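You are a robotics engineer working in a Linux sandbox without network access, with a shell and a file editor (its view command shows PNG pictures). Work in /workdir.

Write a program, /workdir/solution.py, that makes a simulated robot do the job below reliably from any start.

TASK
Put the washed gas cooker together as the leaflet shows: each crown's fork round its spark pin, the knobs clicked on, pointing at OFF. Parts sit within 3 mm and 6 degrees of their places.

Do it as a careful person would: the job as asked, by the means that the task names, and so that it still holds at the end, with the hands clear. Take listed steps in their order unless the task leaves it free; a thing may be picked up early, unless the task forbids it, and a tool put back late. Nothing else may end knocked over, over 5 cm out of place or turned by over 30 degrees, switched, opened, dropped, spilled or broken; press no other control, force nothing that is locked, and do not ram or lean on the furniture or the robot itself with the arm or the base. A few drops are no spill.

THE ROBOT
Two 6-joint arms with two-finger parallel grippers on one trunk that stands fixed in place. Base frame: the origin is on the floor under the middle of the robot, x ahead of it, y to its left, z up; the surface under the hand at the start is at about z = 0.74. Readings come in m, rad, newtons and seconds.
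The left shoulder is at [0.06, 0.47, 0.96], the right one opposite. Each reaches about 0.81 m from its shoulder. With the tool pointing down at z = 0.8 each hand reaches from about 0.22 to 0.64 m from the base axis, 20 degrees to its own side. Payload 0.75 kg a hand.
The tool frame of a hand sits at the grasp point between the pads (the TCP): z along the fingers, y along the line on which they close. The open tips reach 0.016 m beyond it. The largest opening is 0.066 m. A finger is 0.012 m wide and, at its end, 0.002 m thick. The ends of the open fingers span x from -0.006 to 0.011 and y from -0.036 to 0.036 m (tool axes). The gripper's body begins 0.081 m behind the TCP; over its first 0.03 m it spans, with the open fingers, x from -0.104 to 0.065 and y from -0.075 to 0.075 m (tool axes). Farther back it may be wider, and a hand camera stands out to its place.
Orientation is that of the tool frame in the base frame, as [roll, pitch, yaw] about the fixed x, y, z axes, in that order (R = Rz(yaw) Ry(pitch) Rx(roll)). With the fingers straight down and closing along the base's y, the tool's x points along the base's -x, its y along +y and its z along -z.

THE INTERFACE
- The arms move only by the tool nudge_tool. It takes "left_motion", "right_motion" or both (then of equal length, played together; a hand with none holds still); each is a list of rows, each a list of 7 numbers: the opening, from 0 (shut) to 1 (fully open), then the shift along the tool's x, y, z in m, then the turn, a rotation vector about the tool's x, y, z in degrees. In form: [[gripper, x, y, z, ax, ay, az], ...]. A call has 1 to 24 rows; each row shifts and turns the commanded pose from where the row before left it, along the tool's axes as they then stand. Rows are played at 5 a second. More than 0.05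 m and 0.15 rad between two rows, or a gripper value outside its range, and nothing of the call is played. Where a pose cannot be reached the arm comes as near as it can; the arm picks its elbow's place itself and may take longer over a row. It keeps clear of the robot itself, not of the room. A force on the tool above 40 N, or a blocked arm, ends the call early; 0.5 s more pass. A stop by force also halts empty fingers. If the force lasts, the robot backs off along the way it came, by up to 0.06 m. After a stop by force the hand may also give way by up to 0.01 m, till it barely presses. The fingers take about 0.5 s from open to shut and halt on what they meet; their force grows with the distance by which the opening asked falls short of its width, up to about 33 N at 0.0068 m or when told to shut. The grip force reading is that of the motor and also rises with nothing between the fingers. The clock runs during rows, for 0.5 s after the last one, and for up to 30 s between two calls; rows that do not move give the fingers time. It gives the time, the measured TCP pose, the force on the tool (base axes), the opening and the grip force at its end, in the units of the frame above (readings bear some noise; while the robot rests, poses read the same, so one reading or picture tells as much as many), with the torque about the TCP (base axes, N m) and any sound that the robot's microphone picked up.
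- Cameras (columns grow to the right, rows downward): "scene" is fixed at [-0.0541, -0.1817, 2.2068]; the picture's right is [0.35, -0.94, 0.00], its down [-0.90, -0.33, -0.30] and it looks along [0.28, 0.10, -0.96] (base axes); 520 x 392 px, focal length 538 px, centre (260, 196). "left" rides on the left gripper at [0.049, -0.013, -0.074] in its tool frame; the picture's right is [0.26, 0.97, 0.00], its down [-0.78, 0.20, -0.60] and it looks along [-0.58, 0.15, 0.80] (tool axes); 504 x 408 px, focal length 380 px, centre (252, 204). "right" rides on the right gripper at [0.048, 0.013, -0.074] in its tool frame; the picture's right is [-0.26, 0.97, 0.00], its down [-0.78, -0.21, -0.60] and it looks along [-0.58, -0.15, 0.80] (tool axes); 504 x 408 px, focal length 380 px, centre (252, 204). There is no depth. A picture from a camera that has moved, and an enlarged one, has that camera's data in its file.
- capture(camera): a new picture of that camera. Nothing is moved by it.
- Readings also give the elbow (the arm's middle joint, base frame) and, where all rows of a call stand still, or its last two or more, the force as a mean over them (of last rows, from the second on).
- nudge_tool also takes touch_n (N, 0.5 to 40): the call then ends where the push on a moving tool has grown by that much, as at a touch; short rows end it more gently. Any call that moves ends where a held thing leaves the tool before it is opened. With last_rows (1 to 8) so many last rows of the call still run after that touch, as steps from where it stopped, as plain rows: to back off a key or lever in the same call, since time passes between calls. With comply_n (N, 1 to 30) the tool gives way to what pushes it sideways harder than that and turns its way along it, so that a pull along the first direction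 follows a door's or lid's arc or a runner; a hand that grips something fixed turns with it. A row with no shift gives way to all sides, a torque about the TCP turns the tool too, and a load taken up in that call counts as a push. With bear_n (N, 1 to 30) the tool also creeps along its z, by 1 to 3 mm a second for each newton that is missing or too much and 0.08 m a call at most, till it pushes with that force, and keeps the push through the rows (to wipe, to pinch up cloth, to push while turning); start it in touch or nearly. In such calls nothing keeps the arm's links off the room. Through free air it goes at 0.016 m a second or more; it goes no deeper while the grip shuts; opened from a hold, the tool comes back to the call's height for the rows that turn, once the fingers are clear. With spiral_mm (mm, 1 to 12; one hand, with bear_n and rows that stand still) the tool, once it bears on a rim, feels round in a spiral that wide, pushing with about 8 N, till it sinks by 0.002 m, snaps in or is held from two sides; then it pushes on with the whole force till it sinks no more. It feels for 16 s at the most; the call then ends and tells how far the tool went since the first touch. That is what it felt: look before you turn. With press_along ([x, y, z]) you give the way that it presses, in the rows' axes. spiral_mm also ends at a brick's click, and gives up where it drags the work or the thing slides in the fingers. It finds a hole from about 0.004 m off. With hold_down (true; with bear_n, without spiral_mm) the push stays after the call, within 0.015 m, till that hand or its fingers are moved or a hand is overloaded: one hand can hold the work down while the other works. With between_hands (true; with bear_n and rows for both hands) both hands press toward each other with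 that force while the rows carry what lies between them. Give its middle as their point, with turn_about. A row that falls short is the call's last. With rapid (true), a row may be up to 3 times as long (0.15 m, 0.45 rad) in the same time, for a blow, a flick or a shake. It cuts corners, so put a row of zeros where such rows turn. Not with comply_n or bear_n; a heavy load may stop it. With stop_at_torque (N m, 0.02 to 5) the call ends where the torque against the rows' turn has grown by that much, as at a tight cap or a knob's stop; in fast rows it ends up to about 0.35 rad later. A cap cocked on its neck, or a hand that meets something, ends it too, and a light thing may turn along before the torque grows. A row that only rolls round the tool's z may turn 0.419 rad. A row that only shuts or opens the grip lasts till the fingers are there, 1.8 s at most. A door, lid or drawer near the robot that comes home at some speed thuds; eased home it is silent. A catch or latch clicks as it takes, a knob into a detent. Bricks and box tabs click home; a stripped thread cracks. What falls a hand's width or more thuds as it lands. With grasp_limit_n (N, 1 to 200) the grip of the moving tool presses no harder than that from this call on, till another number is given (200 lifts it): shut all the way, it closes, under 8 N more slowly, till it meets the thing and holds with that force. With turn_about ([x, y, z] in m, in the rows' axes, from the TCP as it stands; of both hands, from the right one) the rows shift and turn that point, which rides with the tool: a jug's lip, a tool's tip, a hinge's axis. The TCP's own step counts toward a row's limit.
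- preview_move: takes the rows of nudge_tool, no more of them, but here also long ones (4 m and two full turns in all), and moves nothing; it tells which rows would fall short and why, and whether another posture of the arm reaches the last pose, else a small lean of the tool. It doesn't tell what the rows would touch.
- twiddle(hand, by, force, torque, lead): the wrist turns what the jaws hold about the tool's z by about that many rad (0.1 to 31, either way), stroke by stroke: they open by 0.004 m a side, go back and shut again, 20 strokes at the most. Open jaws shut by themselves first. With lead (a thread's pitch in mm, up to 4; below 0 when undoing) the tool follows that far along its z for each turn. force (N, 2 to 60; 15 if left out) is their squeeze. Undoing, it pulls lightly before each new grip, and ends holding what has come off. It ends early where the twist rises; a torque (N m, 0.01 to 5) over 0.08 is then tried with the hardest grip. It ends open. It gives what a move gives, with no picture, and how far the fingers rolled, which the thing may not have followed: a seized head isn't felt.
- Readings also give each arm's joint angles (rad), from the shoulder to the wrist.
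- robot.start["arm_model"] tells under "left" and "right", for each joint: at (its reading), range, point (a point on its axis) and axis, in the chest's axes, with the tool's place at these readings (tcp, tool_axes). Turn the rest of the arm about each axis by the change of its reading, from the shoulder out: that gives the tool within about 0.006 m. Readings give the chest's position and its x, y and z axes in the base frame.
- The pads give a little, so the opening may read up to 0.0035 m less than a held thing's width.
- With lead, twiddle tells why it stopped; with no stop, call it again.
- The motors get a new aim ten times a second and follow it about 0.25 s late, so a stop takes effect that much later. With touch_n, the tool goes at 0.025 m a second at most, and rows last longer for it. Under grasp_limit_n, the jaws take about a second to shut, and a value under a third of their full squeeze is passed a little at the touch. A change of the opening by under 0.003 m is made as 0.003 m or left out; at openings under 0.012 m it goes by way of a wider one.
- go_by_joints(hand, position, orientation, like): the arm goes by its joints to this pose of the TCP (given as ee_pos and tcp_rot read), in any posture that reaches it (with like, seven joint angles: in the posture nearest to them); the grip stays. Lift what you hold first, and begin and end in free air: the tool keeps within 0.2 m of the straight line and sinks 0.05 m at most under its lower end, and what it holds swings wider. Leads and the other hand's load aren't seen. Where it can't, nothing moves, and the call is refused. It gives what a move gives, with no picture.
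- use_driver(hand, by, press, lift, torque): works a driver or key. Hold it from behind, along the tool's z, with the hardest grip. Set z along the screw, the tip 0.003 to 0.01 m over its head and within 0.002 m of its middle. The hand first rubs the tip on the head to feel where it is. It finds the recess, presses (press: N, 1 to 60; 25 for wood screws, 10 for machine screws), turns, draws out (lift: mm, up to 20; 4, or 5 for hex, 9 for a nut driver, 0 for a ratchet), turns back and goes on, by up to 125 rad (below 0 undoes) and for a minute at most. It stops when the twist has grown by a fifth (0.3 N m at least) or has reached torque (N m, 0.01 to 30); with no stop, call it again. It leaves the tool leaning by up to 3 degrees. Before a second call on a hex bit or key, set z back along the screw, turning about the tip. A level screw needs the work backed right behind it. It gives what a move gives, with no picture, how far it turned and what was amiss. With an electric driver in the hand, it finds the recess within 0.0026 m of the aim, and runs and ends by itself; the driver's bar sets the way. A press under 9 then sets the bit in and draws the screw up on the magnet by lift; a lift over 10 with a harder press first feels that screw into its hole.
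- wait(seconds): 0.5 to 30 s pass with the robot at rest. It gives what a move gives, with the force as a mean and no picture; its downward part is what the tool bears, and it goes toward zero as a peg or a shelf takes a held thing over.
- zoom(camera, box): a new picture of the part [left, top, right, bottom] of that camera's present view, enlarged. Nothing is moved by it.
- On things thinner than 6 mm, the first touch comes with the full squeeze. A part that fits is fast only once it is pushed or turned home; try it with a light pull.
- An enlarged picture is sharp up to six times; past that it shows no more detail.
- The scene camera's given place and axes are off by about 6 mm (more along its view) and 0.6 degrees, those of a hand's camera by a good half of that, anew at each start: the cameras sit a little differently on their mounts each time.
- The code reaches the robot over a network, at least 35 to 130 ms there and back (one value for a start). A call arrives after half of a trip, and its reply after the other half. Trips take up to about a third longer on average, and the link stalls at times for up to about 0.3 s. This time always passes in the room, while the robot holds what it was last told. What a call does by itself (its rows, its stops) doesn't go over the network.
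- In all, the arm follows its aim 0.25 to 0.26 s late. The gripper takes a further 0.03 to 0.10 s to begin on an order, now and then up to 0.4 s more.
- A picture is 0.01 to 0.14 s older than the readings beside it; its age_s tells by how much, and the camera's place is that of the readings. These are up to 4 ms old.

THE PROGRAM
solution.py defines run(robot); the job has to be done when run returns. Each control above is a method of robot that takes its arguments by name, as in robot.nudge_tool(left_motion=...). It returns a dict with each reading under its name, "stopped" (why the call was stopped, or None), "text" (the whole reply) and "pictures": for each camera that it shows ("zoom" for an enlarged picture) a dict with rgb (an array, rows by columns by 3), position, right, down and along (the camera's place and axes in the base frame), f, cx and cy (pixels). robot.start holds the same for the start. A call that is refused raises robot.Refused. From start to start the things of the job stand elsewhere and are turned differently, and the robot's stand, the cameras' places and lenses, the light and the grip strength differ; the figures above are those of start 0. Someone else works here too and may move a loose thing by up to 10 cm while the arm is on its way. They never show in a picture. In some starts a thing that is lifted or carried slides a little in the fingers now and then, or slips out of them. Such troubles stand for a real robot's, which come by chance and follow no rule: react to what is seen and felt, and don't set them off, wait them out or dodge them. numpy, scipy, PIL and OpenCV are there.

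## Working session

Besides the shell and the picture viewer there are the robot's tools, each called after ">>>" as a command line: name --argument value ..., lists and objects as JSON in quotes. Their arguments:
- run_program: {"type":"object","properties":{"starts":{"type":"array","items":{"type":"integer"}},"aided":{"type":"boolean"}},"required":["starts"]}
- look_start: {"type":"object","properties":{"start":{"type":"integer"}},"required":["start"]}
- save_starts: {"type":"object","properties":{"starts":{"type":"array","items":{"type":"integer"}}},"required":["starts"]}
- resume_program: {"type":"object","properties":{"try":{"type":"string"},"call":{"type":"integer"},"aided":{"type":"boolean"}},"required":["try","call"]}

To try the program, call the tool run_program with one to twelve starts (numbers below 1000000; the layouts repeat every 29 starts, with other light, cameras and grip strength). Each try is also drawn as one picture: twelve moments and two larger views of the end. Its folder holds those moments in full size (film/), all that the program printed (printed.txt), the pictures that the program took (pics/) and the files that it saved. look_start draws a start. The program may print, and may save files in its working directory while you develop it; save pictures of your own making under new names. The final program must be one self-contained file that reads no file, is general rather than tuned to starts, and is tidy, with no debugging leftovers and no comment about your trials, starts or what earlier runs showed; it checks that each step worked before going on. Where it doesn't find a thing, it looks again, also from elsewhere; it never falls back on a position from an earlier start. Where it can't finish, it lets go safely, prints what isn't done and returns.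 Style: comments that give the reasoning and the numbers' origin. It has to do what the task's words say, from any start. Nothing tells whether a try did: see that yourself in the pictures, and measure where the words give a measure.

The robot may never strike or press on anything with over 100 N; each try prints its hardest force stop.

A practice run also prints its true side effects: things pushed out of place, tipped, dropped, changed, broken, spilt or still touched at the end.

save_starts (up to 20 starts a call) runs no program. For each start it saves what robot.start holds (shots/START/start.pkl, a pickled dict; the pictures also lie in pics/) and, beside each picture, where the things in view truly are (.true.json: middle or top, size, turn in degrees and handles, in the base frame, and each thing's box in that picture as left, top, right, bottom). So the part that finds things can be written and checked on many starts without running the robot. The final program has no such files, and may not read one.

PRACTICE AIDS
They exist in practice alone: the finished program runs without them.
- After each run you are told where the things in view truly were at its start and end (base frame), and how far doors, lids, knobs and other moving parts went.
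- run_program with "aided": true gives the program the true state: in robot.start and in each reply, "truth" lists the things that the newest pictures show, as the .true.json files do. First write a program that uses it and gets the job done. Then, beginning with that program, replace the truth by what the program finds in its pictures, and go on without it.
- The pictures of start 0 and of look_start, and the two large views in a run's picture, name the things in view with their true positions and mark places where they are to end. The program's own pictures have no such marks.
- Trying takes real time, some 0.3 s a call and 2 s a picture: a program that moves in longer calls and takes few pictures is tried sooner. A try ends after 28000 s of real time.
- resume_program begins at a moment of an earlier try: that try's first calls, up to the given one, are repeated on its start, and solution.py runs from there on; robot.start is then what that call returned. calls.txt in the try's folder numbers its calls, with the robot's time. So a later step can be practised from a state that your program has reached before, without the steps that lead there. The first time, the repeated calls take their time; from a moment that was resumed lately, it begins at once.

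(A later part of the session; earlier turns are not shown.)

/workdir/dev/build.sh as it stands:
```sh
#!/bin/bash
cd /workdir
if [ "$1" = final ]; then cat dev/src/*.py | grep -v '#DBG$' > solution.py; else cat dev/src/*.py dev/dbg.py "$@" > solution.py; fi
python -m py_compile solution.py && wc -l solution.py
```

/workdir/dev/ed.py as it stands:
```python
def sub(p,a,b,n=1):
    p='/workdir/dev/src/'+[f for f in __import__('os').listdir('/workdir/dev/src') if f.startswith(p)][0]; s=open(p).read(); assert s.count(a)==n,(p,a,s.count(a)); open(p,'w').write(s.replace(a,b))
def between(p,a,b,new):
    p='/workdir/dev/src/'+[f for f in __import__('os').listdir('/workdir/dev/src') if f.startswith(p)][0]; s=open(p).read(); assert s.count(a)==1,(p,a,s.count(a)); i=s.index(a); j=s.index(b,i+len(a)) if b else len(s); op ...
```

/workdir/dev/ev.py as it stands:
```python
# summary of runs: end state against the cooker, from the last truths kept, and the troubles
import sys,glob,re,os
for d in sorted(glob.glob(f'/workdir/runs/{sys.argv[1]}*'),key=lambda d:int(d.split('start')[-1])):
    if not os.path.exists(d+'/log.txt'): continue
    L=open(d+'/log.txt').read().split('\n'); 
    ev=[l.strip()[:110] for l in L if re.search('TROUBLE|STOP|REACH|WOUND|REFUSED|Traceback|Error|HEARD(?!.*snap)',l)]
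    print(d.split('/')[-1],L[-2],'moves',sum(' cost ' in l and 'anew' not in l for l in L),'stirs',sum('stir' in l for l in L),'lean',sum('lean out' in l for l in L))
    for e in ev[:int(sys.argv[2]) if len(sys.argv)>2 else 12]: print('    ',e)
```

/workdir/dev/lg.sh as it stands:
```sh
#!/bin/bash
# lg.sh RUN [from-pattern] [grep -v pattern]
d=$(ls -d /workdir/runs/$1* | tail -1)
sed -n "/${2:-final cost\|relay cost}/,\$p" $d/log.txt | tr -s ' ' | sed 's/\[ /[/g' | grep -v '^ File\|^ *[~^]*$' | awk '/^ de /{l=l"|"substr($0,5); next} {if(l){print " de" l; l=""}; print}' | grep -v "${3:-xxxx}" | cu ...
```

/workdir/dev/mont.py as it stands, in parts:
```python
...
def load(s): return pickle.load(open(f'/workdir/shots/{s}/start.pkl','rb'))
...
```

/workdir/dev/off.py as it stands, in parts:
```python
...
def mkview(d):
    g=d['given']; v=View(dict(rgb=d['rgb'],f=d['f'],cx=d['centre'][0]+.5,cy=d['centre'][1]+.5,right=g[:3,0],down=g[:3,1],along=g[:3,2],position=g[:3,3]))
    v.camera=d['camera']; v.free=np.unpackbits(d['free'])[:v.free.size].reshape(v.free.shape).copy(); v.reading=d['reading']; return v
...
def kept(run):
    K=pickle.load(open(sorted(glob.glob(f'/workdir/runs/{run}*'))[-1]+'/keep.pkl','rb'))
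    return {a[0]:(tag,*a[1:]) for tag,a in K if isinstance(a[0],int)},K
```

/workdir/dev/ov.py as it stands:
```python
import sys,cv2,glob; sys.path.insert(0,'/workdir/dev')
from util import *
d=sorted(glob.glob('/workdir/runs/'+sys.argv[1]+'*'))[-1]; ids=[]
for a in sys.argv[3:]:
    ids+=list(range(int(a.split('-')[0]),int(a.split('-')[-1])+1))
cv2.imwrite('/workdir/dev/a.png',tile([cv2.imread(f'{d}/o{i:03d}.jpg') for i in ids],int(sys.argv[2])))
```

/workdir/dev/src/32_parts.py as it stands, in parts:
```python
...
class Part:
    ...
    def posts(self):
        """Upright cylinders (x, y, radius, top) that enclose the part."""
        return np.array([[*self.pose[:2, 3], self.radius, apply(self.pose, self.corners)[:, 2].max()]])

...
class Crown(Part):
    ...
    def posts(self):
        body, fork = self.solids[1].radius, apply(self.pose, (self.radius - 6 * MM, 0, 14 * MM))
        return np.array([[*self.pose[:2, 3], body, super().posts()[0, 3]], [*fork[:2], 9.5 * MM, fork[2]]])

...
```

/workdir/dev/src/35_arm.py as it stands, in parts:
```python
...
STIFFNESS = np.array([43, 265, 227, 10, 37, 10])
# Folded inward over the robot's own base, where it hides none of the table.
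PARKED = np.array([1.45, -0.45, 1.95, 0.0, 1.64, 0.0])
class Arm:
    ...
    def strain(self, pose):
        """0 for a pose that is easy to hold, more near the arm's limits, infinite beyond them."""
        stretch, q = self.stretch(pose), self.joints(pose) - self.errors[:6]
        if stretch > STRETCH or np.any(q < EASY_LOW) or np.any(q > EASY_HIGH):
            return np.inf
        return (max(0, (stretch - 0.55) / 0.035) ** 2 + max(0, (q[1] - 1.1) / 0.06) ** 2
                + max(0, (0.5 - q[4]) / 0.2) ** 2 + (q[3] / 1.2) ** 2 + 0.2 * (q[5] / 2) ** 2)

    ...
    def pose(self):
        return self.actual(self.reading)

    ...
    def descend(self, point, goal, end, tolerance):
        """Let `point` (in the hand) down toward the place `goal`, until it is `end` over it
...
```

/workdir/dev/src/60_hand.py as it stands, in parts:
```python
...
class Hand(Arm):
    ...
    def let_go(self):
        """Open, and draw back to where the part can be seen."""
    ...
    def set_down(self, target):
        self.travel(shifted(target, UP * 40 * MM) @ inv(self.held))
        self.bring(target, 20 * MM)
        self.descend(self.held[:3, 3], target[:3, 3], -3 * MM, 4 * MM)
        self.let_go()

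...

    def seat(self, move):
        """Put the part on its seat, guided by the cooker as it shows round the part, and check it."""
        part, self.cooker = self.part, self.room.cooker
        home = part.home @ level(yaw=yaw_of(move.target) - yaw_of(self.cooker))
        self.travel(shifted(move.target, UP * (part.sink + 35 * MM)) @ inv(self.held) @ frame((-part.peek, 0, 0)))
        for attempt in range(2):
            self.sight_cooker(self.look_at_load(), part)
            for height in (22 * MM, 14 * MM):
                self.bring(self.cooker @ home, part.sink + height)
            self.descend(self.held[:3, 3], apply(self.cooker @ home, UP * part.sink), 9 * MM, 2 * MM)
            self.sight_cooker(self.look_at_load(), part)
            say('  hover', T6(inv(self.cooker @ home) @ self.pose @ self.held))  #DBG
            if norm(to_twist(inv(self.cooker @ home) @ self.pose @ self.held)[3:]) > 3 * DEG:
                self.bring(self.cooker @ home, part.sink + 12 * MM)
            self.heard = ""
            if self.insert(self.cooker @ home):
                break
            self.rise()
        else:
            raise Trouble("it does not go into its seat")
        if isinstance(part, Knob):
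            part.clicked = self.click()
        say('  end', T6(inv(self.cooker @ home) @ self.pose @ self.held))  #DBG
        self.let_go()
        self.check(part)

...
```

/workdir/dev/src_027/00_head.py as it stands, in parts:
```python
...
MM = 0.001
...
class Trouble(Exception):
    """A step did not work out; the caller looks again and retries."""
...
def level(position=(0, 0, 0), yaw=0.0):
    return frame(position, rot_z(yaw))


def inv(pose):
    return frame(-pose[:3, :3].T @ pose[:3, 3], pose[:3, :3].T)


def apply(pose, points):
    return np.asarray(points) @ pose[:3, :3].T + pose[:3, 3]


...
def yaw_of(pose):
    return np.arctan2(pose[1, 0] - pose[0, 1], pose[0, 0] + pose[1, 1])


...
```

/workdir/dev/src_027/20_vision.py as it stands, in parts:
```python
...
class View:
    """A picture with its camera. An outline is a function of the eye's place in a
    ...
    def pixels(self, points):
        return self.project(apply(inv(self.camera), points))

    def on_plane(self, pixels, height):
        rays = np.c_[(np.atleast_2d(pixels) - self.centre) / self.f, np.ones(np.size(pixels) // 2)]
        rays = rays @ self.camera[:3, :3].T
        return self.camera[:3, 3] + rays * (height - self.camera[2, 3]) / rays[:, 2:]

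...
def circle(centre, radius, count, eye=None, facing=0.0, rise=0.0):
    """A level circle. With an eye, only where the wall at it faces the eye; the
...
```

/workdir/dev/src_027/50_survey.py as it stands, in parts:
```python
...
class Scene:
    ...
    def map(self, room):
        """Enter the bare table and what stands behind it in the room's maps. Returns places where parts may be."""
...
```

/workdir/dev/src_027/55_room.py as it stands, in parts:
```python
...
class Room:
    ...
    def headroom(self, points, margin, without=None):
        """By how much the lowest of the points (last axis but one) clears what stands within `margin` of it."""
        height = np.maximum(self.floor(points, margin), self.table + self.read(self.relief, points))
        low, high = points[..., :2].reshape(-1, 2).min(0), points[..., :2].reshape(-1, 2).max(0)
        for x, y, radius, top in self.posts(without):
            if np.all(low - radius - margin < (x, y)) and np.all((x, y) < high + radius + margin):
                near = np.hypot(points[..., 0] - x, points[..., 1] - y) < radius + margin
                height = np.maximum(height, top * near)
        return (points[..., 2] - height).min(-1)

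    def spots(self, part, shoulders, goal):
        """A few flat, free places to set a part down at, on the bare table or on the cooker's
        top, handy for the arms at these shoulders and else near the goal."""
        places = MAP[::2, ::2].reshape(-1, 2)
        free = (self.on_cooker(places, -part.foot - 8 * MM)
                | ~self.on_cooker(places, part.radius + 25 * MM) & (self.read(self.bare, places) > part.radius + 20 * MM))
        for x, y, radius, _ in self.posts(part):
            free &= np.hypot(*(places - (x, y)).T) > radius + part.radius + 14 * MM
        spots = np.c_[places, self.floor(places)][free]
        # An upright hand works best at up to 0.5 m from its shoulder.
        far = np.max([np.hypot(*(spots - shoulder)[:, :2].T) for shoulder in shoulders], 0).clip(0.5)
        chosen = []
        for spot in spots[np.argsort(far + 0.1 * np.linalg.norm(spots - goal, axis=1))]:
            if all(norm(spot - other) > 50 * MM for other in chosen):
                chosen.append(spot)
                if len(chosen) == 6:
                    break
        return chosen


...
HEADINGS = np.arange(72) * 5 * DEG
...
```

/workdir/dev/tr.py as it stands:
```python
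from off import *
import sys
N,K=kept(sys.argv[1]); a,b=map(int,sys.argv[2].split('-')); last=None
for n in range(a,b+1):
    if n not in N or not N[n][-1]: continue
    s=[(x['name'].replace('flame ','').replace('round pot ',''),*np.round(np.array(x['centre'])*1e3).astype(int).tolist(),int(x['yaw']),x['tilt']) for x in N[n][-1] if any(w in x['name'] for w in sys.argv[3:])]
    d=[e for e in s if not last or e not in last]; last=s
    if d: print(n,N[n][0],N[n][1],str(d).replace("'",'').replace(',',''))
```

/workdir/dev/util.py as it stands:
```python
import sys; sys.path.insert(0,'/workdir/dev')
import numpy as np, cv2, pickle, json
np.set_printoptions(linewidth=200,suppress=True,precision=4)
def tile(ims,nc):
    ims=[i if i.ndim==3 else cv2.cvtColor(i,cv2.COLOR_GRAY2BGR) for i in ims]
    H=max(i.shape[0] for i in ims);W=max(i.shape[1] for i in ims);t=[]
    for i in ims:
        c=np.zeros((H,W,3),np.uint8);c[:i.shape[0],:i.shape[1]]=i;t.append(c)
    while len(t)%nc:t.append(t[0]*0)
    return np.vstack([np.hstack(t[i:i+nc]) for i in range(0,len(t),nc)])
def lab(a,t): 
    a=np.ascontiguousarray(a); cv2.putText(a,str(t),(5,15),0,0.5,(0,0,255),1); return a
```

>>> run_program --starts '[0,1,2,4,5,6]' --aided true

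```text
start 0: the program ran to its end; ended at 1106 s after 765 calls; force stops 0; side effects: none; picture: runs/028_start0/film.png
truly, at the start (base frame, m): table-top gas cooker middle [0.358, 0.0, 0.781], turned -90.0 degrees; large flame crown middle [0.544, -0.109, 0.75], turned -22.0 degrees; large flame cap middle [0.485, -0.363, 0.746], turned 89.0 degrees; round pot support middle [0.346, 0.387, 0.763], turned 28.0 degrees; small flame crown middle [0.551, 0.121, 0.75], turned -80.0 degrees; small flame cap middle [0.601, -0.247, 0.746], turned -162.0 degrees; round pot support middle [0.531, 0.388, 0.763], turned -135.0 degrees; medium flame crown middle [0.611, -0.009, 0.75], turned 31.0 degrees; medium flame cap middle [0.651, 0.092, 0.746], turned -85.0 degrees; round pot support middle [0.319, -0.402, 0.763], turned 3.0 degrees; gas knob middle [0.612, -0.384, 0.753], turned -3.0 degrees; gas knob middle [0.415, -0.566, 0.753], turned 19.0 degrees; gas knob middle [0.556, -0.315, 0.753], turned 49.0 degrees
truly, at the end (base frame, m): table-top gas cooker middle [0.358, 0.0, 0.781], turned -90.0 degrees; large flame crown middle [0.375, 0.165, 0.815], turned -91.0 degrees; large flame cap middle [0.37, 0.164, 0.826], turned 164.0 degrees; round pot support middle [0.369, 0.164, 0.821], turned -90.0 degrees; small flame crown middle [0.376, 0.0, 0.815], turned -89.0 degrees; small flame cap middle [0.37, 0.0, 0.826], turned -127.0 degrees; round pot support middle [0.371, 0.0, 0.821], turned -180.0 degrees; medium flame crown middle [0.376, -0.166, 0.815], turned -90.0 degrees; medium flame cap middle [0.37, -0.166, 0.826], turned -115.0 degrees; round pot support middle [0.372, -0.165, 0.821], turned -90.0 degrees; gas knob middle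 [0.266, -0.001, 0.813], turned -90.0 degrees; gas knob middle [0.267, -0.166, 0.813], turned -90.0 degrees; gas knob middle [0.265, 0.164, 0.813], turned -91.0 degrees

start 1: the program ran to its end; ended at 1050 s after 758 calls; force stops 0; side effects: none; picture: runs/028_start1/film.png
truly, at the start (base frame, m): table-top gas cooker middle [0.37, -0.018, 0.781], turned -93.0 degrees; large flame crown middle [0.574, -0.151, 0.75], turned -59.0 degrees; large flame cap middle [0.714, -0.284, 0.746], turned -112.0 degrees; round pot support middle [0.35, 0.492, 0.763], turned 119.0 degrees; small flame crown middle [0.651, 0.249, 0.75], turned -37.0 degrees; small flame cap middle [0.634, -0.061, 0.746], turned -121.0 degrees; round pot support middle [0.559, 0.396, 0.763], turned -24.0 degrees; medium flame crown middle [0.549, 0.027, 0.75], turned -99.0 degrees; medium flame cap middle [0.65, 0.137, 0.746], turned 116.0 degrees; round pot support middle [0.4, -0.366, 0.763], turned 1.0 degrees; gas knob middle [0.551, -0.322, 0.753], turned 130.0 degrees; gas knob middle [0.59, -0.417, 0.753], turned -112.0 degrees; gas knob middle [0.583, -0.237, 0.753], turned -23.0 degrees
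truly, at the end (base frame, m): table-top gas cooker middle [0.37, -0.018, 0.781], turned -93.0 degrees; large flame crown middle [0.395, 0.147, 0.815], turned -92.0 degrees; large flame cap middle [0.389, 0.148, 0.826], turned -34.0 degrees; round pot support middle [0.391, 0.146, 0.821], turned 177.0 degrees; small flame crown middle [0.389, -0.018, 0.815], turned -90.0 degrees; small flame cap middle [0.383, -0.018, 0.826], turned 131.0 degrees; round pot support middle [0.383, -0.019, 0.821], turned -93.0 degrees; medium flame crown middle [0.381, -0.184, 0.815], turned -90.0 degrees; medium flame cap middle [0.376, -0.184, 0.826], turned 42.0 degrees; round pot support middle [0.376, -0.184, 0.821], turned -3.0 degrees; gas knob middle [0.278, -0.014, 0.813], turned -90.0 degrees; gas knob middle [0.271, -0.179, 0.813], turned -91.0 degrees; gas knob middle [0.286, 0.151, 0.813], turned -93.0 degrees

start 2: the program ran to its end; ended at 989 s after 688 calls; force stops 0; side effects: none; picture: runs/028_start2/film.png
truly, at the start (base frame, m): table-top gas cooker middle [0.356, 0.016, 0.781], turned -90.0 degrees; large flame crown middle [0.624, -0.119, 0.75], turned -124.0 degrees; large flame cap middle [0.578, -0.228, 0.746], turned -82.0 degrees; round pot support middle [0.342, 0.37, 0.763], turned -24.0 degrees; small flame crown middle [0.629, 0.24, 0.75], turned -15.0 degrees; small flame cap middle [0.529, -0.067, 0.746], turned 49.0 degrees; round pot support middle [0.616, 0.381, 0.763], turned -50.0 degrees; medium flame crown middle [0.556, 0.153, 0.75], turned -57.0 degrees; medium flame cap middle [0.532, 0.042, 0.746], turned -67.0 degrees; round pot support middle [0.328, -0.436, 0.763], turned -130.0 degrees; gas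 knob middle [0.385, -0.289, 0.753], turned 61.0 degrees; gas knob middle [0.525, -0.473, 0.753], turned -61.0 degrees; gas knob middle [0.589, -0.314, 0.753], turned 78.0 degrees
truly, at the end (base frame, m): table-top gas cooker middle [0.356, 0.016, 0.781], turned -90.0 degrees; large flame crown middle [0.373, 0.181, 0.815], turned -90.0 degrees; large flame cap middle [0.368, 0.18, 0.826], turned -16.0 degrees; round pot support middle [0.369, 0.016, 0.821], turned 0.0 degrees; small flame crown middle [0.374, 0.017, 0.815], turned -89.0 degrees; small flame cap middle [0.369, 0.017, 0.826], turned 59.0 degrees; round pot support middle [0.368, 0.181, 0.821], turned -90.0 degrees; medium flame crown middle [0.375, -0.149, 0.815], turned -90.0 degrees; medium flame cap middle [0.369, -0.15, 0.826], turned -118.0 degrees; round pot support middle [0.371, -0.149, 0.821], turned -180.0 degrees; gas knob middle [0.263, 0.181, 0.813], turned -90.0 degrees; gas knob middle [0.266, -0.149, 0.813], turned -89.0 degrees; gas knob middle [0.264, 0.016, 0.813], turned -88.0 degrees

start 4: the program ran to its end; ended at 949 s after 707 calls; force stops 0; side effects: none; picture: runs/028_start4/film.png
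truly, at the start (base frame, m): table-top gas cooker middle [0.375, -0.019, 0.781], turned -91.0 degrees; large flame crown middle [0.57, -0.242, 0.75], turned 0.0 degrees; large flame cap middle [0.508, -0.492, 0.746], turned -28.0 degrees; round pot support middle [0.37, 0.404, 0.763], turned 75.0 degrees; small flame crown middle [0.637, 0.09, 0.75], turned 24.0 degrees; small flame cap middle [0.543, 0.067, 0.746], turned -178.0 degrees; round pot support middle [0.551, 0.347, 0.763], turned -109.0 degrees; medium flame crown middle [0.619, -0.019, 0.75], turned 173.0 degrees; medium flame cap middle [0.639, -0.152, 0.746], turned 77.0 degrees; round pot support middle [0.3, -0.387, 0.763], turned -126.0 degrees; gas knob middle [0.473, -0.339, 0.753], turned -69.0 degrees; gas knob middle [0.463, -0.413, 0.753], turned -99.0 degrees; gas knob middle [0.738, -0.292, 0.753], turned 133.0 degrees
truly, at the end (base frame, m): table-top gas cooker middle [0.375, -0.019, 0.781], turned -91.0 degrees; large flame crown middle [0.394, 0.146, 0.815], turned -90.0 degrees; large flame cap middle [0.388, 0.147, 0.826], turned 56.0 degrees; round pot support middle [0.39, 0.145, 0.821], turned 89.0 degrees; small flame crown middle [0.393, -0.02, 0.815], turned -91.0 degrees; small flame cap middle [0.387, -0.02, 0.826], turned 161.0 degrees; round pot support middle [0.388, -0.02, 0.821], turned 179.0 degrees; medium flame crown middle [0.391, -0.185, 0.815], turned -92.0 degrees; medium flame cap middle [0.386, -0.185, 0.826], turned 109.0 degrees; round pot support middle [0.385, -0.185, 0.821], turned -90.0 degrees; gas knob middle [0.283, -0.018, 0.813], turned -90.0 degrees; gas knob middle [0.281, -0.183, 0.813], turned -92.0 degrees; gas knob middle [0.285, 0.147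, 0.813], turned -90.0 degrees

start 5: the program ran to its end; ended at 1016 s after 736 calls; force stops 0; side effects: none; picture: runs/028_start5/film.png
truly, at the start (base frame, m): table-top gas cooker middle [0.383, 0.11, 0.781], turned -90.0 degrees; large flame crown middle [0.635, 0.075, 0.75], turned 105.0 degrees; large flame cap middle [0.646, -0.135, 0.746], turned 11.0 degrees; round pot support middle [0.3, 0.45, 0.763], turned -75.0 degrees; small flame crown middle [0.618, 0.178, 0.75], turned 26.0 degrees; small flame cap middle [0.547, 0.052, 0.746], turned 63.0 degrees; round pot support middle [0.53, 0.443, 0.763], turned -174.0 degrees; medium flame crown middle [0.64, 0.273, 0.75], turned -150.0 degrees; medium flame cap middle [0.652, 0.373, 0.746], turned -42.0 degrees; round pot support middle [0.372, -0.349, 0.763], turned 132.0 degrees; gas knob middle [0.497, -0.208, 0.753], turned 110.0 degrees; gas knob middle [0.557, -0.335, 0.753], turned -126.0 degrees; gas knob middle [0.582, -0.22, 0.753], turned -7.0 degrees
truly, at the end (base frame, m): table-top gas cooker middle [0.383, 0.11, 0.781], turned -90.0 degrees; large flame crown middle [0.401, 0.275, 0.815], turned -92.0 degrees; large flame cap middle [0.395, 0.275, 0.826], turned 75.0 degrees; round pot support middle [0.396, 0.275, 0.821], turned -91.0 degrees; small flame crown middle [0.401, 0.11, 0.815], turned -91.0 degrees; small flame cap middle [0.395, 0.111, 0.826], turned 42.0 degrees; round pot support middle [0.396, 0.109, 0.821], turned 180.0 degrees; medium flame crown middle [0.401, -0.055, 0.815], turned -92.0 degrees; medium flame cap middle [0.396, -0.056, 0.826], turned -87.0 degrees; round pot support middle [0.395, -0.055, 0.821], turned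 180.0 degrees; gas knob middle [0.291, 0.275, 0.813], turned -90.0 degrees; gas knob middle [0.291, -0.055, 0.813], turned -88.0 degrees; gas knob middle [0.291, 0.11, 0.813], turned -91.0 degrees
large crown: the left arm stopped: stopped in row 8 (left hand): the held thing left the tool; the commanded pose is now the measured one

start 6: the program ran to its end; ended at 962 s after 706 calls; force stops 0; side effects: none; picture: runs/028_start6/film.png
truly, at the start (base frame, m): table-top gas cooker middle [0.326, 0.02, 0.781], turned -89.0 degrees; large flame crown middle [0.538, -0.152, 0.75], turned -142.0 degrees; large flame cap middle [0.651, -0.22, 0.746], turned -45.0 degrees; round pot support middle [0.252, 0.413, 0.763], turned -6.0 degrees; small flame crown middle [0.507, 0.172, 0.75], turned 11.0 degrees; small flame cap middle [0.495, -0.028, 0.746], turned -87.0 degrees; round pot support middle [0.511, 0.382, 0.763], turned -86.0 degrees; medium flame crown middle [0.558, 0.079, 0.75], turned -100.0 degrees; medium flame cap middle [0.575, -0.01, 0.746], turned 102.0 degrees; round pot support middle [0.24, -0.31, 0.763], turned 92.0 degrees; gas knob middle [0.347, -0.31, 0.753], turned -81.0 degrees; gas knob middle [0.534, -0.246, 0.753], turned -32.0 degrees
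truly, at the end (base frame, m): table-top gas cooker middle [0.326, 0.02, 0.781], turned -89.0 degrees; large flame crown middle [0.341, 0.185, 0.815], turned -88.0 degrees; large flame cap middle [0.336, 0.186, 0.826], turned 24.0 degrees; round pot support middle [0.336, 0.186, 0.821], turned -89.0 degrees; small flame crown middle [0.344, 0.02, 0.815], turned -93.0 degrees; small flame cap middle [0.339, 0.021, 0.826], turned -62.0 degrees; round pot support middle [0.339, 0.019, 0.821], turned -89.0 degrees; medium flame crown middle [0.345, -0.145, 0.815], turned -88.0 degrees; medium flame cap middle [0.338, -0.146, 0.826], turned -114.0 degrees; round pot support middle [0.34, -0.144, 0.821], turned -178.0 degrees; gas knob middle [0.234, 0.019, 0.813], turned -88.0 degrees; gas knob middle [0.236, -0.146, 0.813], turned -90.0 degrees; gas knob middle [0.232, 0.184, 0.813], turned -90.0 degrees
```

```bash
cd /workdir/dev; cp -r src src_028; python ev.py 028; ls ../runs/028_start5 | grep -v '^o[0-9]'; head -c 600 ../runs/028_start5/printed.txt; ./lg.sh 028_start5 'large crown' '^ de\|stir\|sink' 150 | head -32
```

```text
028_start0 calls 765 real 1023 moves 17 stirs 16 lean 0
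028_start1 calls 758 real 1061 moves 19 stirs 27 lean 0
028_start2 calls 688 real 936 moves 18 stirs 16 lean 0
028_start4 calls 707 real 910 moves 17 stirs 14 lean 0
028_start5 calls 736 real 1018 moves 18 stirs 29 lean 0
     STOP 162 stopped in row 8 (left hand): the held thing left the tool; the commanded pose is now the measured on
     TROUBLE large crown the left arm stopped: stopped in row 8 (left hand): the held thing left the tool; the comm
028_start6 calls 706 real 944 moves 16 stirs 21 lean 0
     REACH 165 right hand out of reach, approached as far as the arm can: row 23 (row 23: the arm would meet the ro
     REACH 167 right hand out of reach, approached as far as the arm can: row 2 (row 2: the arm would meet the robo
     REACH 172 right hand out of reach, approached as far as the arm can: row 1 (row 1: the arm would meet the robo
     REACH 177 right hand out of reach, approached as far as the arm can: row 1 (row 1: the arm would meet the robo
     REACH 182 right hand out of reach, approached as far as the arm can: row 1 (row 1: the arm would meet the robo
     REACH 187 right hand out of reach, approached as far as the arm can: row 1 (row 1: the arm would meet the robo
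     REACH 192 right hand out of reach, approached as far as the arm can: row 1 (row 1: the arm would meet the robo
calls.txt
film
film.png
keep.pkl
log.txt
pics
printed.txt
solution.py
large crown: the left arm stopped: stopped in row 8 (left hand): the held thing left the tool; the commanded pose is now the measured one
 [10/c48] seen large crown share 0.52 hits 229 [-0.8 0.6 0.1 0.1 0. -165.4]
 blob [538. 440.] [('port', 0.43, 28)]
 [11/c49] seen pot support share 0.43 hits 161 [4.2 1.1 0.3 0.1 -0.1 6.3]
 blob [306. 448.] [('port', 0.47, 48)]
 [12/c50] seen pot support share 0.47 hits 183 [0.9 -0.1 0.5 -0. -0.3 13.9]
 blob [366. -360.] [('port', 0.4, 20)]
 [13/c51] seen pot support share 0.40 hits 169 [2.4 0.1 0.3 -0. -0.2 40.5]
small crown left final cost 1.8 lean 20 grip 0 t=40
 [14/c55] find small crown share 0.66 hits 282 [4.6 6.4 0.1 0.1 -0.2 1.5]
 anew left True cost 1.6 lean 20 3.48
 at grasp [-0.5 1.7 1.2 0.2 0.8 -0.2] tip [1.3 1. -1. ]
 width 41.0 42.0
 [15/c68] held small crown share 0.56 hits 200 [0.6 0.3 0.7 -0.2 -0.2 -0. ]
 [16/c70] held small crown share 0.59 hits 222 [0.4 0.2 -0.2 -0.5 0.4 -0.1]
 [17/c70] cooker share 0.66 hits 128 [0.1 -1.2 0.6 -0.2 0.1 0.1]
 [18/c75] held small crown share 0.56 hits 209 [-0. -0. -0. 0. 0. -0.]
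 [19/c75] cooker share 0.70 hits 86 [-0.2 -0.5 -0.3 0.1 0.2 0.1]
 hover [0.7 -1.8 13.4 0.6 0.5 0. ]
 mouth [0.8 -0.1 11.5 0.8 0.6 0.2]
 end [-0. 0.8 1.4 1.5 1. 0.1]
 opened [0.4 -0.3 -0.2]
 [20/c88] check small crown share 0.65 hits 279 [1. -0.5 -1.7 -1.6 -0.9 -1.3]
 [21/c88] cooker share 0.74 hits 158 [0.2 -0.2 0.3 0.1 0.1 0.1]
 OFF SEAT [1.4 0.5 0.5 0.1 0.2] -1.15
medium crown left relay cost 3.3 lean 15 grip 0 t=148
 [22/c90] find medium crown share 0.62 hits 249 [-2.4 -7.5 2.2 -0.1 -0.3 4.3]
 anew left True cost 2.7 lean 20 55.89
medium crown left final cost 2.7 lean 20 grip 0 t=158
 [23/c92] find medium crown share 0.68 hits 266 [0.8 0.6 0.5 0.1 -0. 1.3]
 at grasp [-1.1 -0. -0.2 0.3 0.5 -0.6] tip [0.1 -0.9 0.5]
 width 48.5 50.0
 [24/c103] held medium crown share 0.59 hits 194 [-0.1 0.2 0.6 0.5 -0.2 1.7]
```

```bash
cd /workdir/dev; grep -n "REACH" ../runs/028_start6/log.txt | cut -c1-260 | head -3; ./lg.sh 028_start6 'c15[0-9]\] find' 'xxx' 330 | head -30; echo; ./lg.sh 028_start5 'large crown left' '^ de\|stir\|sink' 150 | head -24
```

```text
140:   REACH 165 right hand out of reach, approached as far as the arm can: row 23 (row 23: the arm would meet the robot's body; short by 0.042 m and 0.017 rad)
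141:   REACH 167 right hand out of reach, approached as far as the arm can: row 2 (row 2: the arm would meet the robot's body; short by 0.011 m and 0.0 rad)
146:   REACH 172 right hand out of reach, approached as far as the arm can: row 1 (row 1: the arm would meet the robot's body; short by 0.004 m and 0.0 rad)
 [33/c154] find large crown share 0.56 hits 217 [-6.1 -1.9 1.5 0.3 -0.5 0.8]
 anew right False cost 2.7 lean 5 1.01
 de|[2. 0.3 22.2] f4 e|[4.3 2.1 15.6] f3 |[4.7 2.1 14.2] f4 |[2. 0.2 7.9] f3 |[2.4 0.8 6.7] f3 |[-0.2 -1.4 -0.4] f3 
 at grasp [0.2 -1.2 0.4 0.5 1.1 -0.2] tip [-0.2 -1.4 -0.4]
 width 56.9 58.0
 [34/c164] held large crown share 0.46 hits 152 [0.1 -0.1 0.2 -0. 0. -1.2]
 REACH 165 right hand out of reach, approached as far as the arm can: row 23 (row 23: the arm would meet the robot's body; short by 0.042 m and 0.017 rad)
 REACH 167 right hand out of reach, approached as far as the arm can: row 2 (row 2: the arm would meet the robot's body; short by 0.011 m and 0.0 rad)
 de|[1.3 6.1 95.2] f-2 e|[1.8 17.4 95.2] f2 |[1.7 18.3 95.4] f6 |[2.1 18.2 94.5] f8 
 REACH 172 right hand out of reach, approached as far as the arm can: row 1 (row 1: the arm would meet the robot's body; short by 0.004 m and 0.0 rad)
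 de|[2.2 18.3 94.8] f-0 |[2.2 18.3 94.9] f4 |[2.2 18.3 94.6] f6 |[2.2 18.3 94.5] f9 
 REACH 177 right hand out of reach, approached as far as the arm can: row 1 (row 1: the arm would meet the robot's body; short by 0.004 m and 0.0 rad)
 de|[2.2 18.4 94.7] f1 |[2.2 18.3 94.8] f4 |[2.2 18.3 94.7] f4 |[2.2 18.3 94.6] f8 
 REACH 182 right hand out of reach, approached as far as the arm can: row 1 (row 1: the arm would meet the robot's body; short by 0.004 m and 0.0 rad)
 de|[2.2 18.4 94.7] f-0 |[2.2 18.4 94.9] f3 |[2.2 18.4 94.9] f5 |[2.2 18.4 94.7] f6 
 REACH 187 right hand out of reach, approached as far as the arm can: row 1 (row 1: the arm would meet the robot's body; short by 0.004 m and 0.0 rad)
 de|[2.3 18.3 94.7] f-1 |[2.3 18.3 94.9] f3 |[2.2 18.3 94.9] f6 |[2.2 18.3 94.6] f9 
 REACH 192 right hand out of reach, approached as far as the arm can: row 1 (row 1: the arm would meet the robot's body; short by 0.004 m and 0.0 rad)
 de|[2.2 18.4 94.7] f1 |[2.2 18.4 94.8] f4 |[2.2 18.3 94.4] f6 |[2.2 18.4 94.4] f10 
 opened [-0.4 0.2 0. ]
 [35/c201] find large crown share 0.65 hits 258 [0.2 -0.3 -0.2 -3.6 -0.3 1.5]
large crown left final cost 0.0 lean 0 grip 0 t=195
 [36/c205] find large crown share 0.66 hits 253 [2. 4.5 0.6 -0.2 0.1 -1.6]
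 de|[1.1 -3.4 23.4] f5 e|[1.1 -2.8 17.4] f3 e|[0.7 -1.2 11.2] f-0 e|[0.6 -0.5 6.5] f0 |[-0.3 0. 3.6] f0 |[0. 0.9 -0.5] f2 
 at grasp [0.1 0.2 0.6 -1.1 2.2 -0.1] tip [0. 0.9 -0.5]
 width 56.9 58.0
 [37/c215] held large crown share 0.52 hits 167 [-0.1 0.4 0.8 -0.4 -0.3 -0.4]
 [38/c217] held large crown share 0.48 hits 154 [0. 0.1 0. 0.2 -0.2 -0. ]
 [39/c217] cooker share 0.73 hits 86 [0.6 0.6 -1.2 0.4 -0.3 -0. ]
 de|[0.3 0.1 14.6] f4 e|[-0.4 0.9 7.6] f3 e|[1.4 -0.7 6.4] f-0 

large crown left relay cost 7.9 lean 43 grip 0 t=202
 [31/c124] find large crown share 0.66 hits 279 [7.5 -0.5 1.4 0.1 0.1 0.2]
 anew left False cost 7.2 lean 40 2.39
 at grasp [-0.9 -0.1 0. -0. 0.8 -0.1] tip [0.3 -0.3 0.4]
 width 56.5 58.0
 [32/c135] held large crown share 0.63 hits 195 [-0.1 0.1 1.6 -0.1 0.1 -0.7]
 opened [0.5 -0.3 -0.4]
 [33/c148] find large crown share 0.65 hits 284 [1. -1. -1.3 -0.8 -0.7 -0.1]
large crown left final cost 0.0 lean 0 grip 0 t=242
 [34/c151] find large crown share 0.54 hits 187 [-1.8 1.5 -0.5 -0.3 -0.4 -0.4]
 at grasp [-1.9 -0.8 -0. -0.6 2. 0. ] tip [0.9 -1.1 0.1]
 width 57.0 58.0
 [35/c161] held large crown share 0.44 hits 143 [-0. 0.1 1. -0.2 0. 0.1]
 STOP 162 stopped in row 8 (left hand): the held thing left the tool; the commanded pose is now the measured one 262.9
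TROUBLE large crown the left arm stopped: stopped in row 8 (left hand): the held thing left the tool; the commanded pose is now the measured one
 opened [0.5 -0.4 0.1]
 blob [502. 304.] [('lown', 0.11, -63)]
 blob [266. 484.] [('lown', 0.12, -101)]
 blob [506. 484.] [('lown', 0.11, -105)]
 blob [370. -416.] [('lown', 0.1, -108)]
 blob [590. 416.] [('lown', 0.09, -114)]
 blob [310. 380.] [('lown', 0.13, -70)]
 blob [422. -376.] [('lown', 0.13, -95)]
 blob [334. 500.] [('lown', 0.11, -108)]
```

```bash
cd /workdir/dev; python tr.py 028_start6 33-37 'large flame crown'; python ov.py 028_start6 3 34 35 36; grep -n "^ *1[67][0-9]" ../runs/028_start6/calls.txt | head -12 | cut -c1-150; cat > t45.py <<'EOF'
from off import *
np.set_printoptions(linewidth=200,suppress=True,precision=0)
N,K=kept('028_start6')
for n in (34,35,36): print(n,N[n][2][:3,3]*1e3, N[n][4]['camera'][:3,3]*1e3, N[n][4]['reading'][:3,3]*1e3)
M=[a for t,a in K if t=='map'][-1]
cv2.imwrite('b.png',cv2.resize(np.hstack([M[0]*255,M[1]*255])[::-1,::-1].astype(np.uint8),None,fx=1.5,fy=1.5))
EOF
python t45.py
```

```text
33 find large crown [(large crown 538 -152 750 -142 0)]
34 held large crown [(large crown 539 -154 785 -141 0)]
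35 find large crown [(large crown 122 87 843 -90 0)]
37 held large crown [(large crown 122 89 882 -90 1)]
160:160 257.9 s nudge_tool
161:161 258.6 s nudge_tool
162:162 260.1 s nudge_tool
163:163 261.5 s nudge_tool
164:164 261.5 s capture
165:165 267.0 s nudge_tool
166:166 267.8 s go_by_joints
167:167 268.8 s nudge_tool
168:168 269.5 s go_by_joints
169:169 270.3 s nudge_tool
170:170 271.1 s nudge_tool
171:171 271.9 s nudge_tool
34 [ 3. -0. 22.] [ 45.  17. -74.] [ 539. -147.  796.]
35 [116.  86. 832.] [ 72.  32. 984.] [113.  78. 916.]
36 [118.  91. 833.] [ 70. 127. 987.] [116.  95. 914.]
```

View /workdir/dev/a.png

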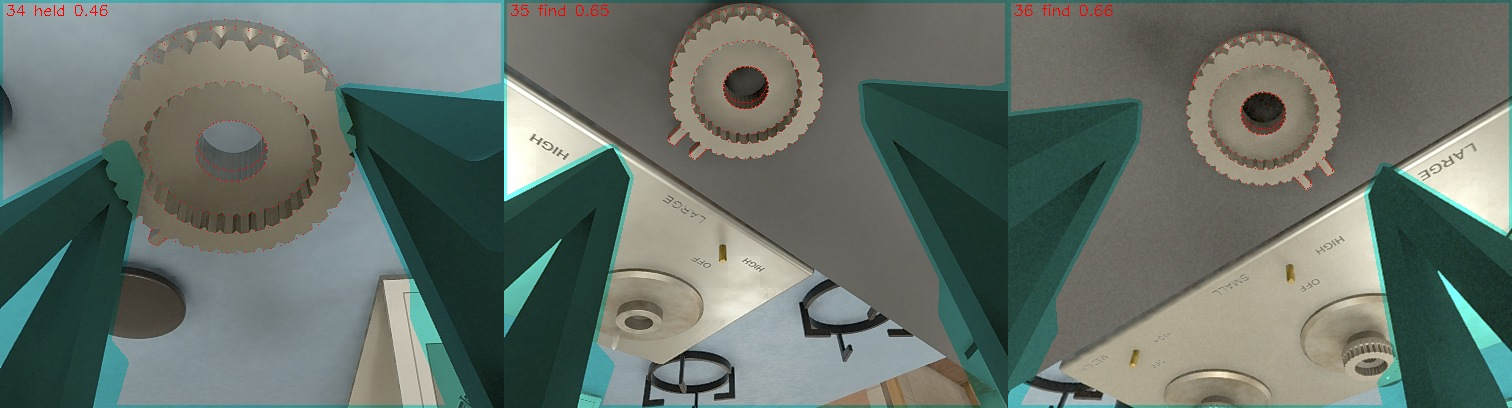

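```bash
cd /workdir/dev; cat > t45.py <<'EOF'
from off import *
np.set_printoptions(linewidth=200,suppress=True,precision=0)
N,K=kept('028_start6')
v=mkview(N[35][4]); print(v.on_plane(np.array([[0,68],[305,275],[410,385]]),0.832)*1e3)
v=mkview(N[36][4]); print(v.on_plane(np.array([[52,358],[500,100]]),0.832)*1e3)
M=[a for t,a in K if t=='map'][-1]
im=cv2.imread(sorted(glob.glob('/workdir/runs/028_start6/pics/*scene.png'))[1]); import json
j=json.load(open(sorted(glob.glob('/workdir/runs/028_start6/pics/*scene.json'))[1])); print(list(j)[:12])
p=pickle.load(open('/workdir/shots/6/start.pkl','rb'))['pictures']['scene']; v=View(p)
a=cv2.resize(im,None,fx=2,fy=2)
for x in (0.1,0.15,0.2):
    for y in np.arange(-.8,.81,.1):
        u=(v.pixels(np.array([[x,y,0.832]]))[0]*2).astype(int); cv2.circle(a,tuple(map(int,u)),2,(0,0,255),-1)
cv2.imwrite('a.png',a)
EOF
python t45.py
```

```text
[[182.  17. 832.]
 [188. 220. 832.]
 [238. 471. 832.]]
[[ 178. -145.  832.]
 [ 183.  171.  832.]]
['position', 'right', 'down', 'along', 'f', 'cx', 'cy', 'age_s']
```

View /workdir/dev/a.png

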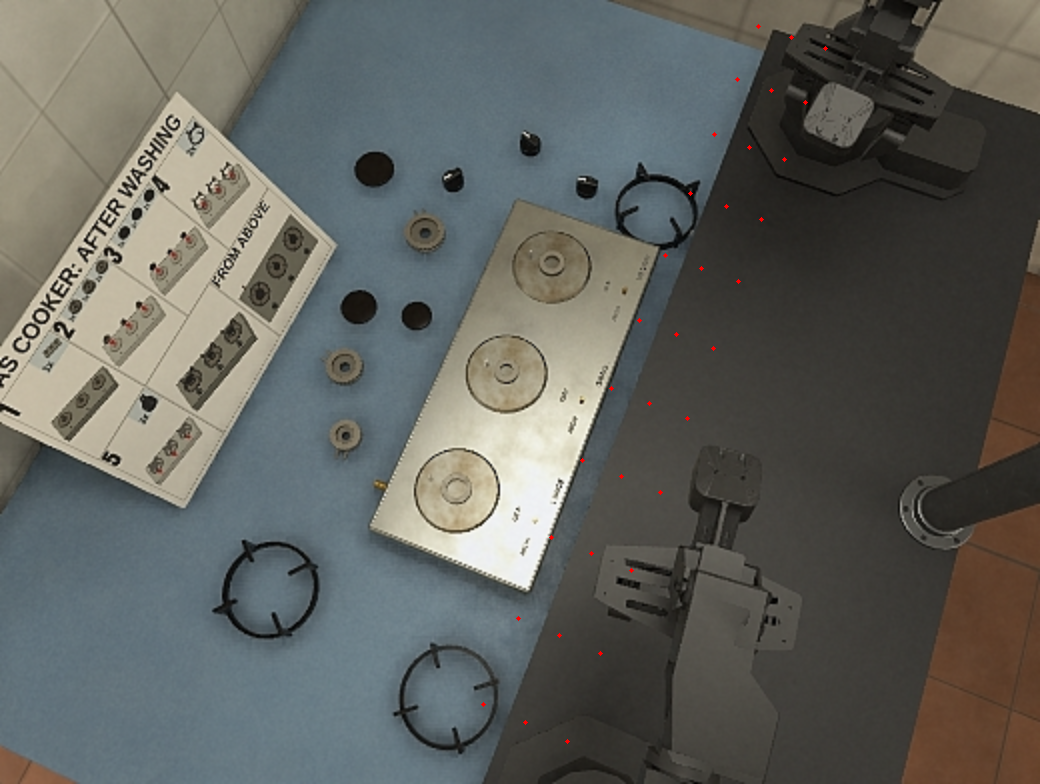

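```bash
cd /workdir/dev; python - <<'EOF'
from ed import *
sub('35','''# Folded inward over the robot's own base''','''# The front edge and the top of the deck that carries both arms.
DECK_FRONT, DECK_TOP = 0.18, 0.835
# Folded inward over the robot's own base''')
sub('35',"over the robot's own base, where","over the deck, where")
sub('55','''        low, high = points''','''        height = np.maximum(height, DECK_TOP * (points[..., 0] < DECK_FRONT + margin))
        low, high = points''')
sub('55','''        for x, y, radius, _ in self.posts(part):
''','''        free &= places[:, 0] > DECK_FRONT + part.radius + 25 * MM
        for x, y, radius, _ in self.posts(part):
''')
between('60','''        self.descend(self.held[:3, 3], target[:3, 3], -3 * MM, 4 * MM)
''','''    def seat(''','''        if self.descend(self.held[:3, 3], target[:3, 3], -3 * MM, 4 * MM) > 10 * MM:
            raise Trouble("it cannot be set down here")
        self.let_go()

    def empty(self):
        """After trouble: put down what is still in the fingers, and get clear."""
        if self.part and self.width > 2 * MM:
            for spot in self.room.spots(self.part, [self.shoulder], self.pose[:3, 3]):
                # The hand keeps its lean, and its heading as seen from the shoulder.
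                here = self.pose @ self.held
                swing = np.arctan2(*(spot - self.shoulder)[1::-1]) - np.arctan2(*(here[:3, 3] - self.shoulder)[1::-1])
                with contextlib.suppress(Trouble):
                    if self.part and self.width > 2 * MM:
                        self.set_down(level(spot, yaw_of(here) + swing))
        if not self.parked:
            self.let_go()

''')
EOF
grep -n "def empty" -A16 src/60_hand.py
```

```text
143:    def empty(self):
144-        """After trouble: put down what is still in the fingers, and get clear."""
145-        if self.part and self.width > 2 * MM:
146-            for spot in self.room.spots(self.part, [self.shoulder], self.pose[:3, 3]):
147-                # The hand keeps its lean, and its heading as seen from the shoulder.
148-                here = self.pose @ self.held
149-                swing = np.arctan2(*(spot - self.shoulder)[1::-1]) - np.arctan2(*(here[:3, 3] - self.shoulder)[1::-1])
150-                with contextlib.suppress(Trouble):
151-                    if self.part and self.width > 2 * MM:
152-                        self.set_down(level(spot, yaw_of(here) + swing))
153-        if not self.parked:
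154-            self.let_go()
155-
156-    def seat(self, move):
157-        """Put the part on its seat, guided by the cooker as it shows round the part, and check it."""
158-        part, self.cooker = self.part, self.room.cooker
159-        home = part.home @ level(yaw=yaw_of(move.target) - yaw_of(self.cooker))
```

```bash
cd /workdir/dev; python - <<'EOF'
from ed import *
between('60','''    def empty(self):''','''    def seat(''','''    def empty(self):
        """After trouble: put down what is still in the fingers, and get clear."""
        def cost(target):
            pose = target @ inv(self.held)
            return self.strain(pose) + 5 * (self.room.headroom(apply(pose, hull), 8 * MM, self.part) < 0)

        hull = self.hull(self.opening)
        for spot in self.room.spots(self.part, [self.shoulder], self.pose[:3, 3]) if self.part else ():
            target = min((level(spot, yaw) for yaw in HEADINGS), key=cost)
            if self.part and self.width > 2 * MM and np.isfinite(cost(target)):
                with contextlib.suppress(Trouble):
                    return self.set_down(target)
        if not self.parked:
            self.let_go()

''')
sub('60','''        for spot in self.room.spots(self.part, [self.shoulder], self.pose[:3, 3]) if self.part else ():
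            target = min((level(spot, yaw) for yaw in HEADINGS), key=cost)
            if self.part and self.width > 2 * MM and np.isfinite(cost(target)):
                with contextlib.suppress(Trouble):
                    return self.set_down(target)
''','''        spots = self.room.spots(self.part, [self.shoulder], self.pose[:3, 3]) if self.part else []
        while spots and self.part and self.width > 2 * MM:
            target = min((level(spots[0], yaw) for yaw in HEADINGS), key=cost)
            spots = spots[1:]
            if np.isfinite(cost(target)):
                with contextlib.suppress(Trouble):
                    return self.set_down(target)
''')
EOF
./build.sh; python t18.py 0 0 29 2>&1 | tail -32 | cut -c1-200
```

```text
1797 solution.py
Traceback (most recent call last):
  File "/workdir/dev/t18.py", line 10, in <module>
    for t in json.load(open(f'shots/{s}/pics/000_{c}.true.json'))['things']: th[(t['name'],tuple(t['centre']))]=t
                       ~~~~^^^^^^^^^^^^^^^^^^^^^^^^^^^^^^^^^^^^^
FileNotFoundError: [Errno 2] No such file or directory: 'shots/0/pics/000_scene.true.json'
```

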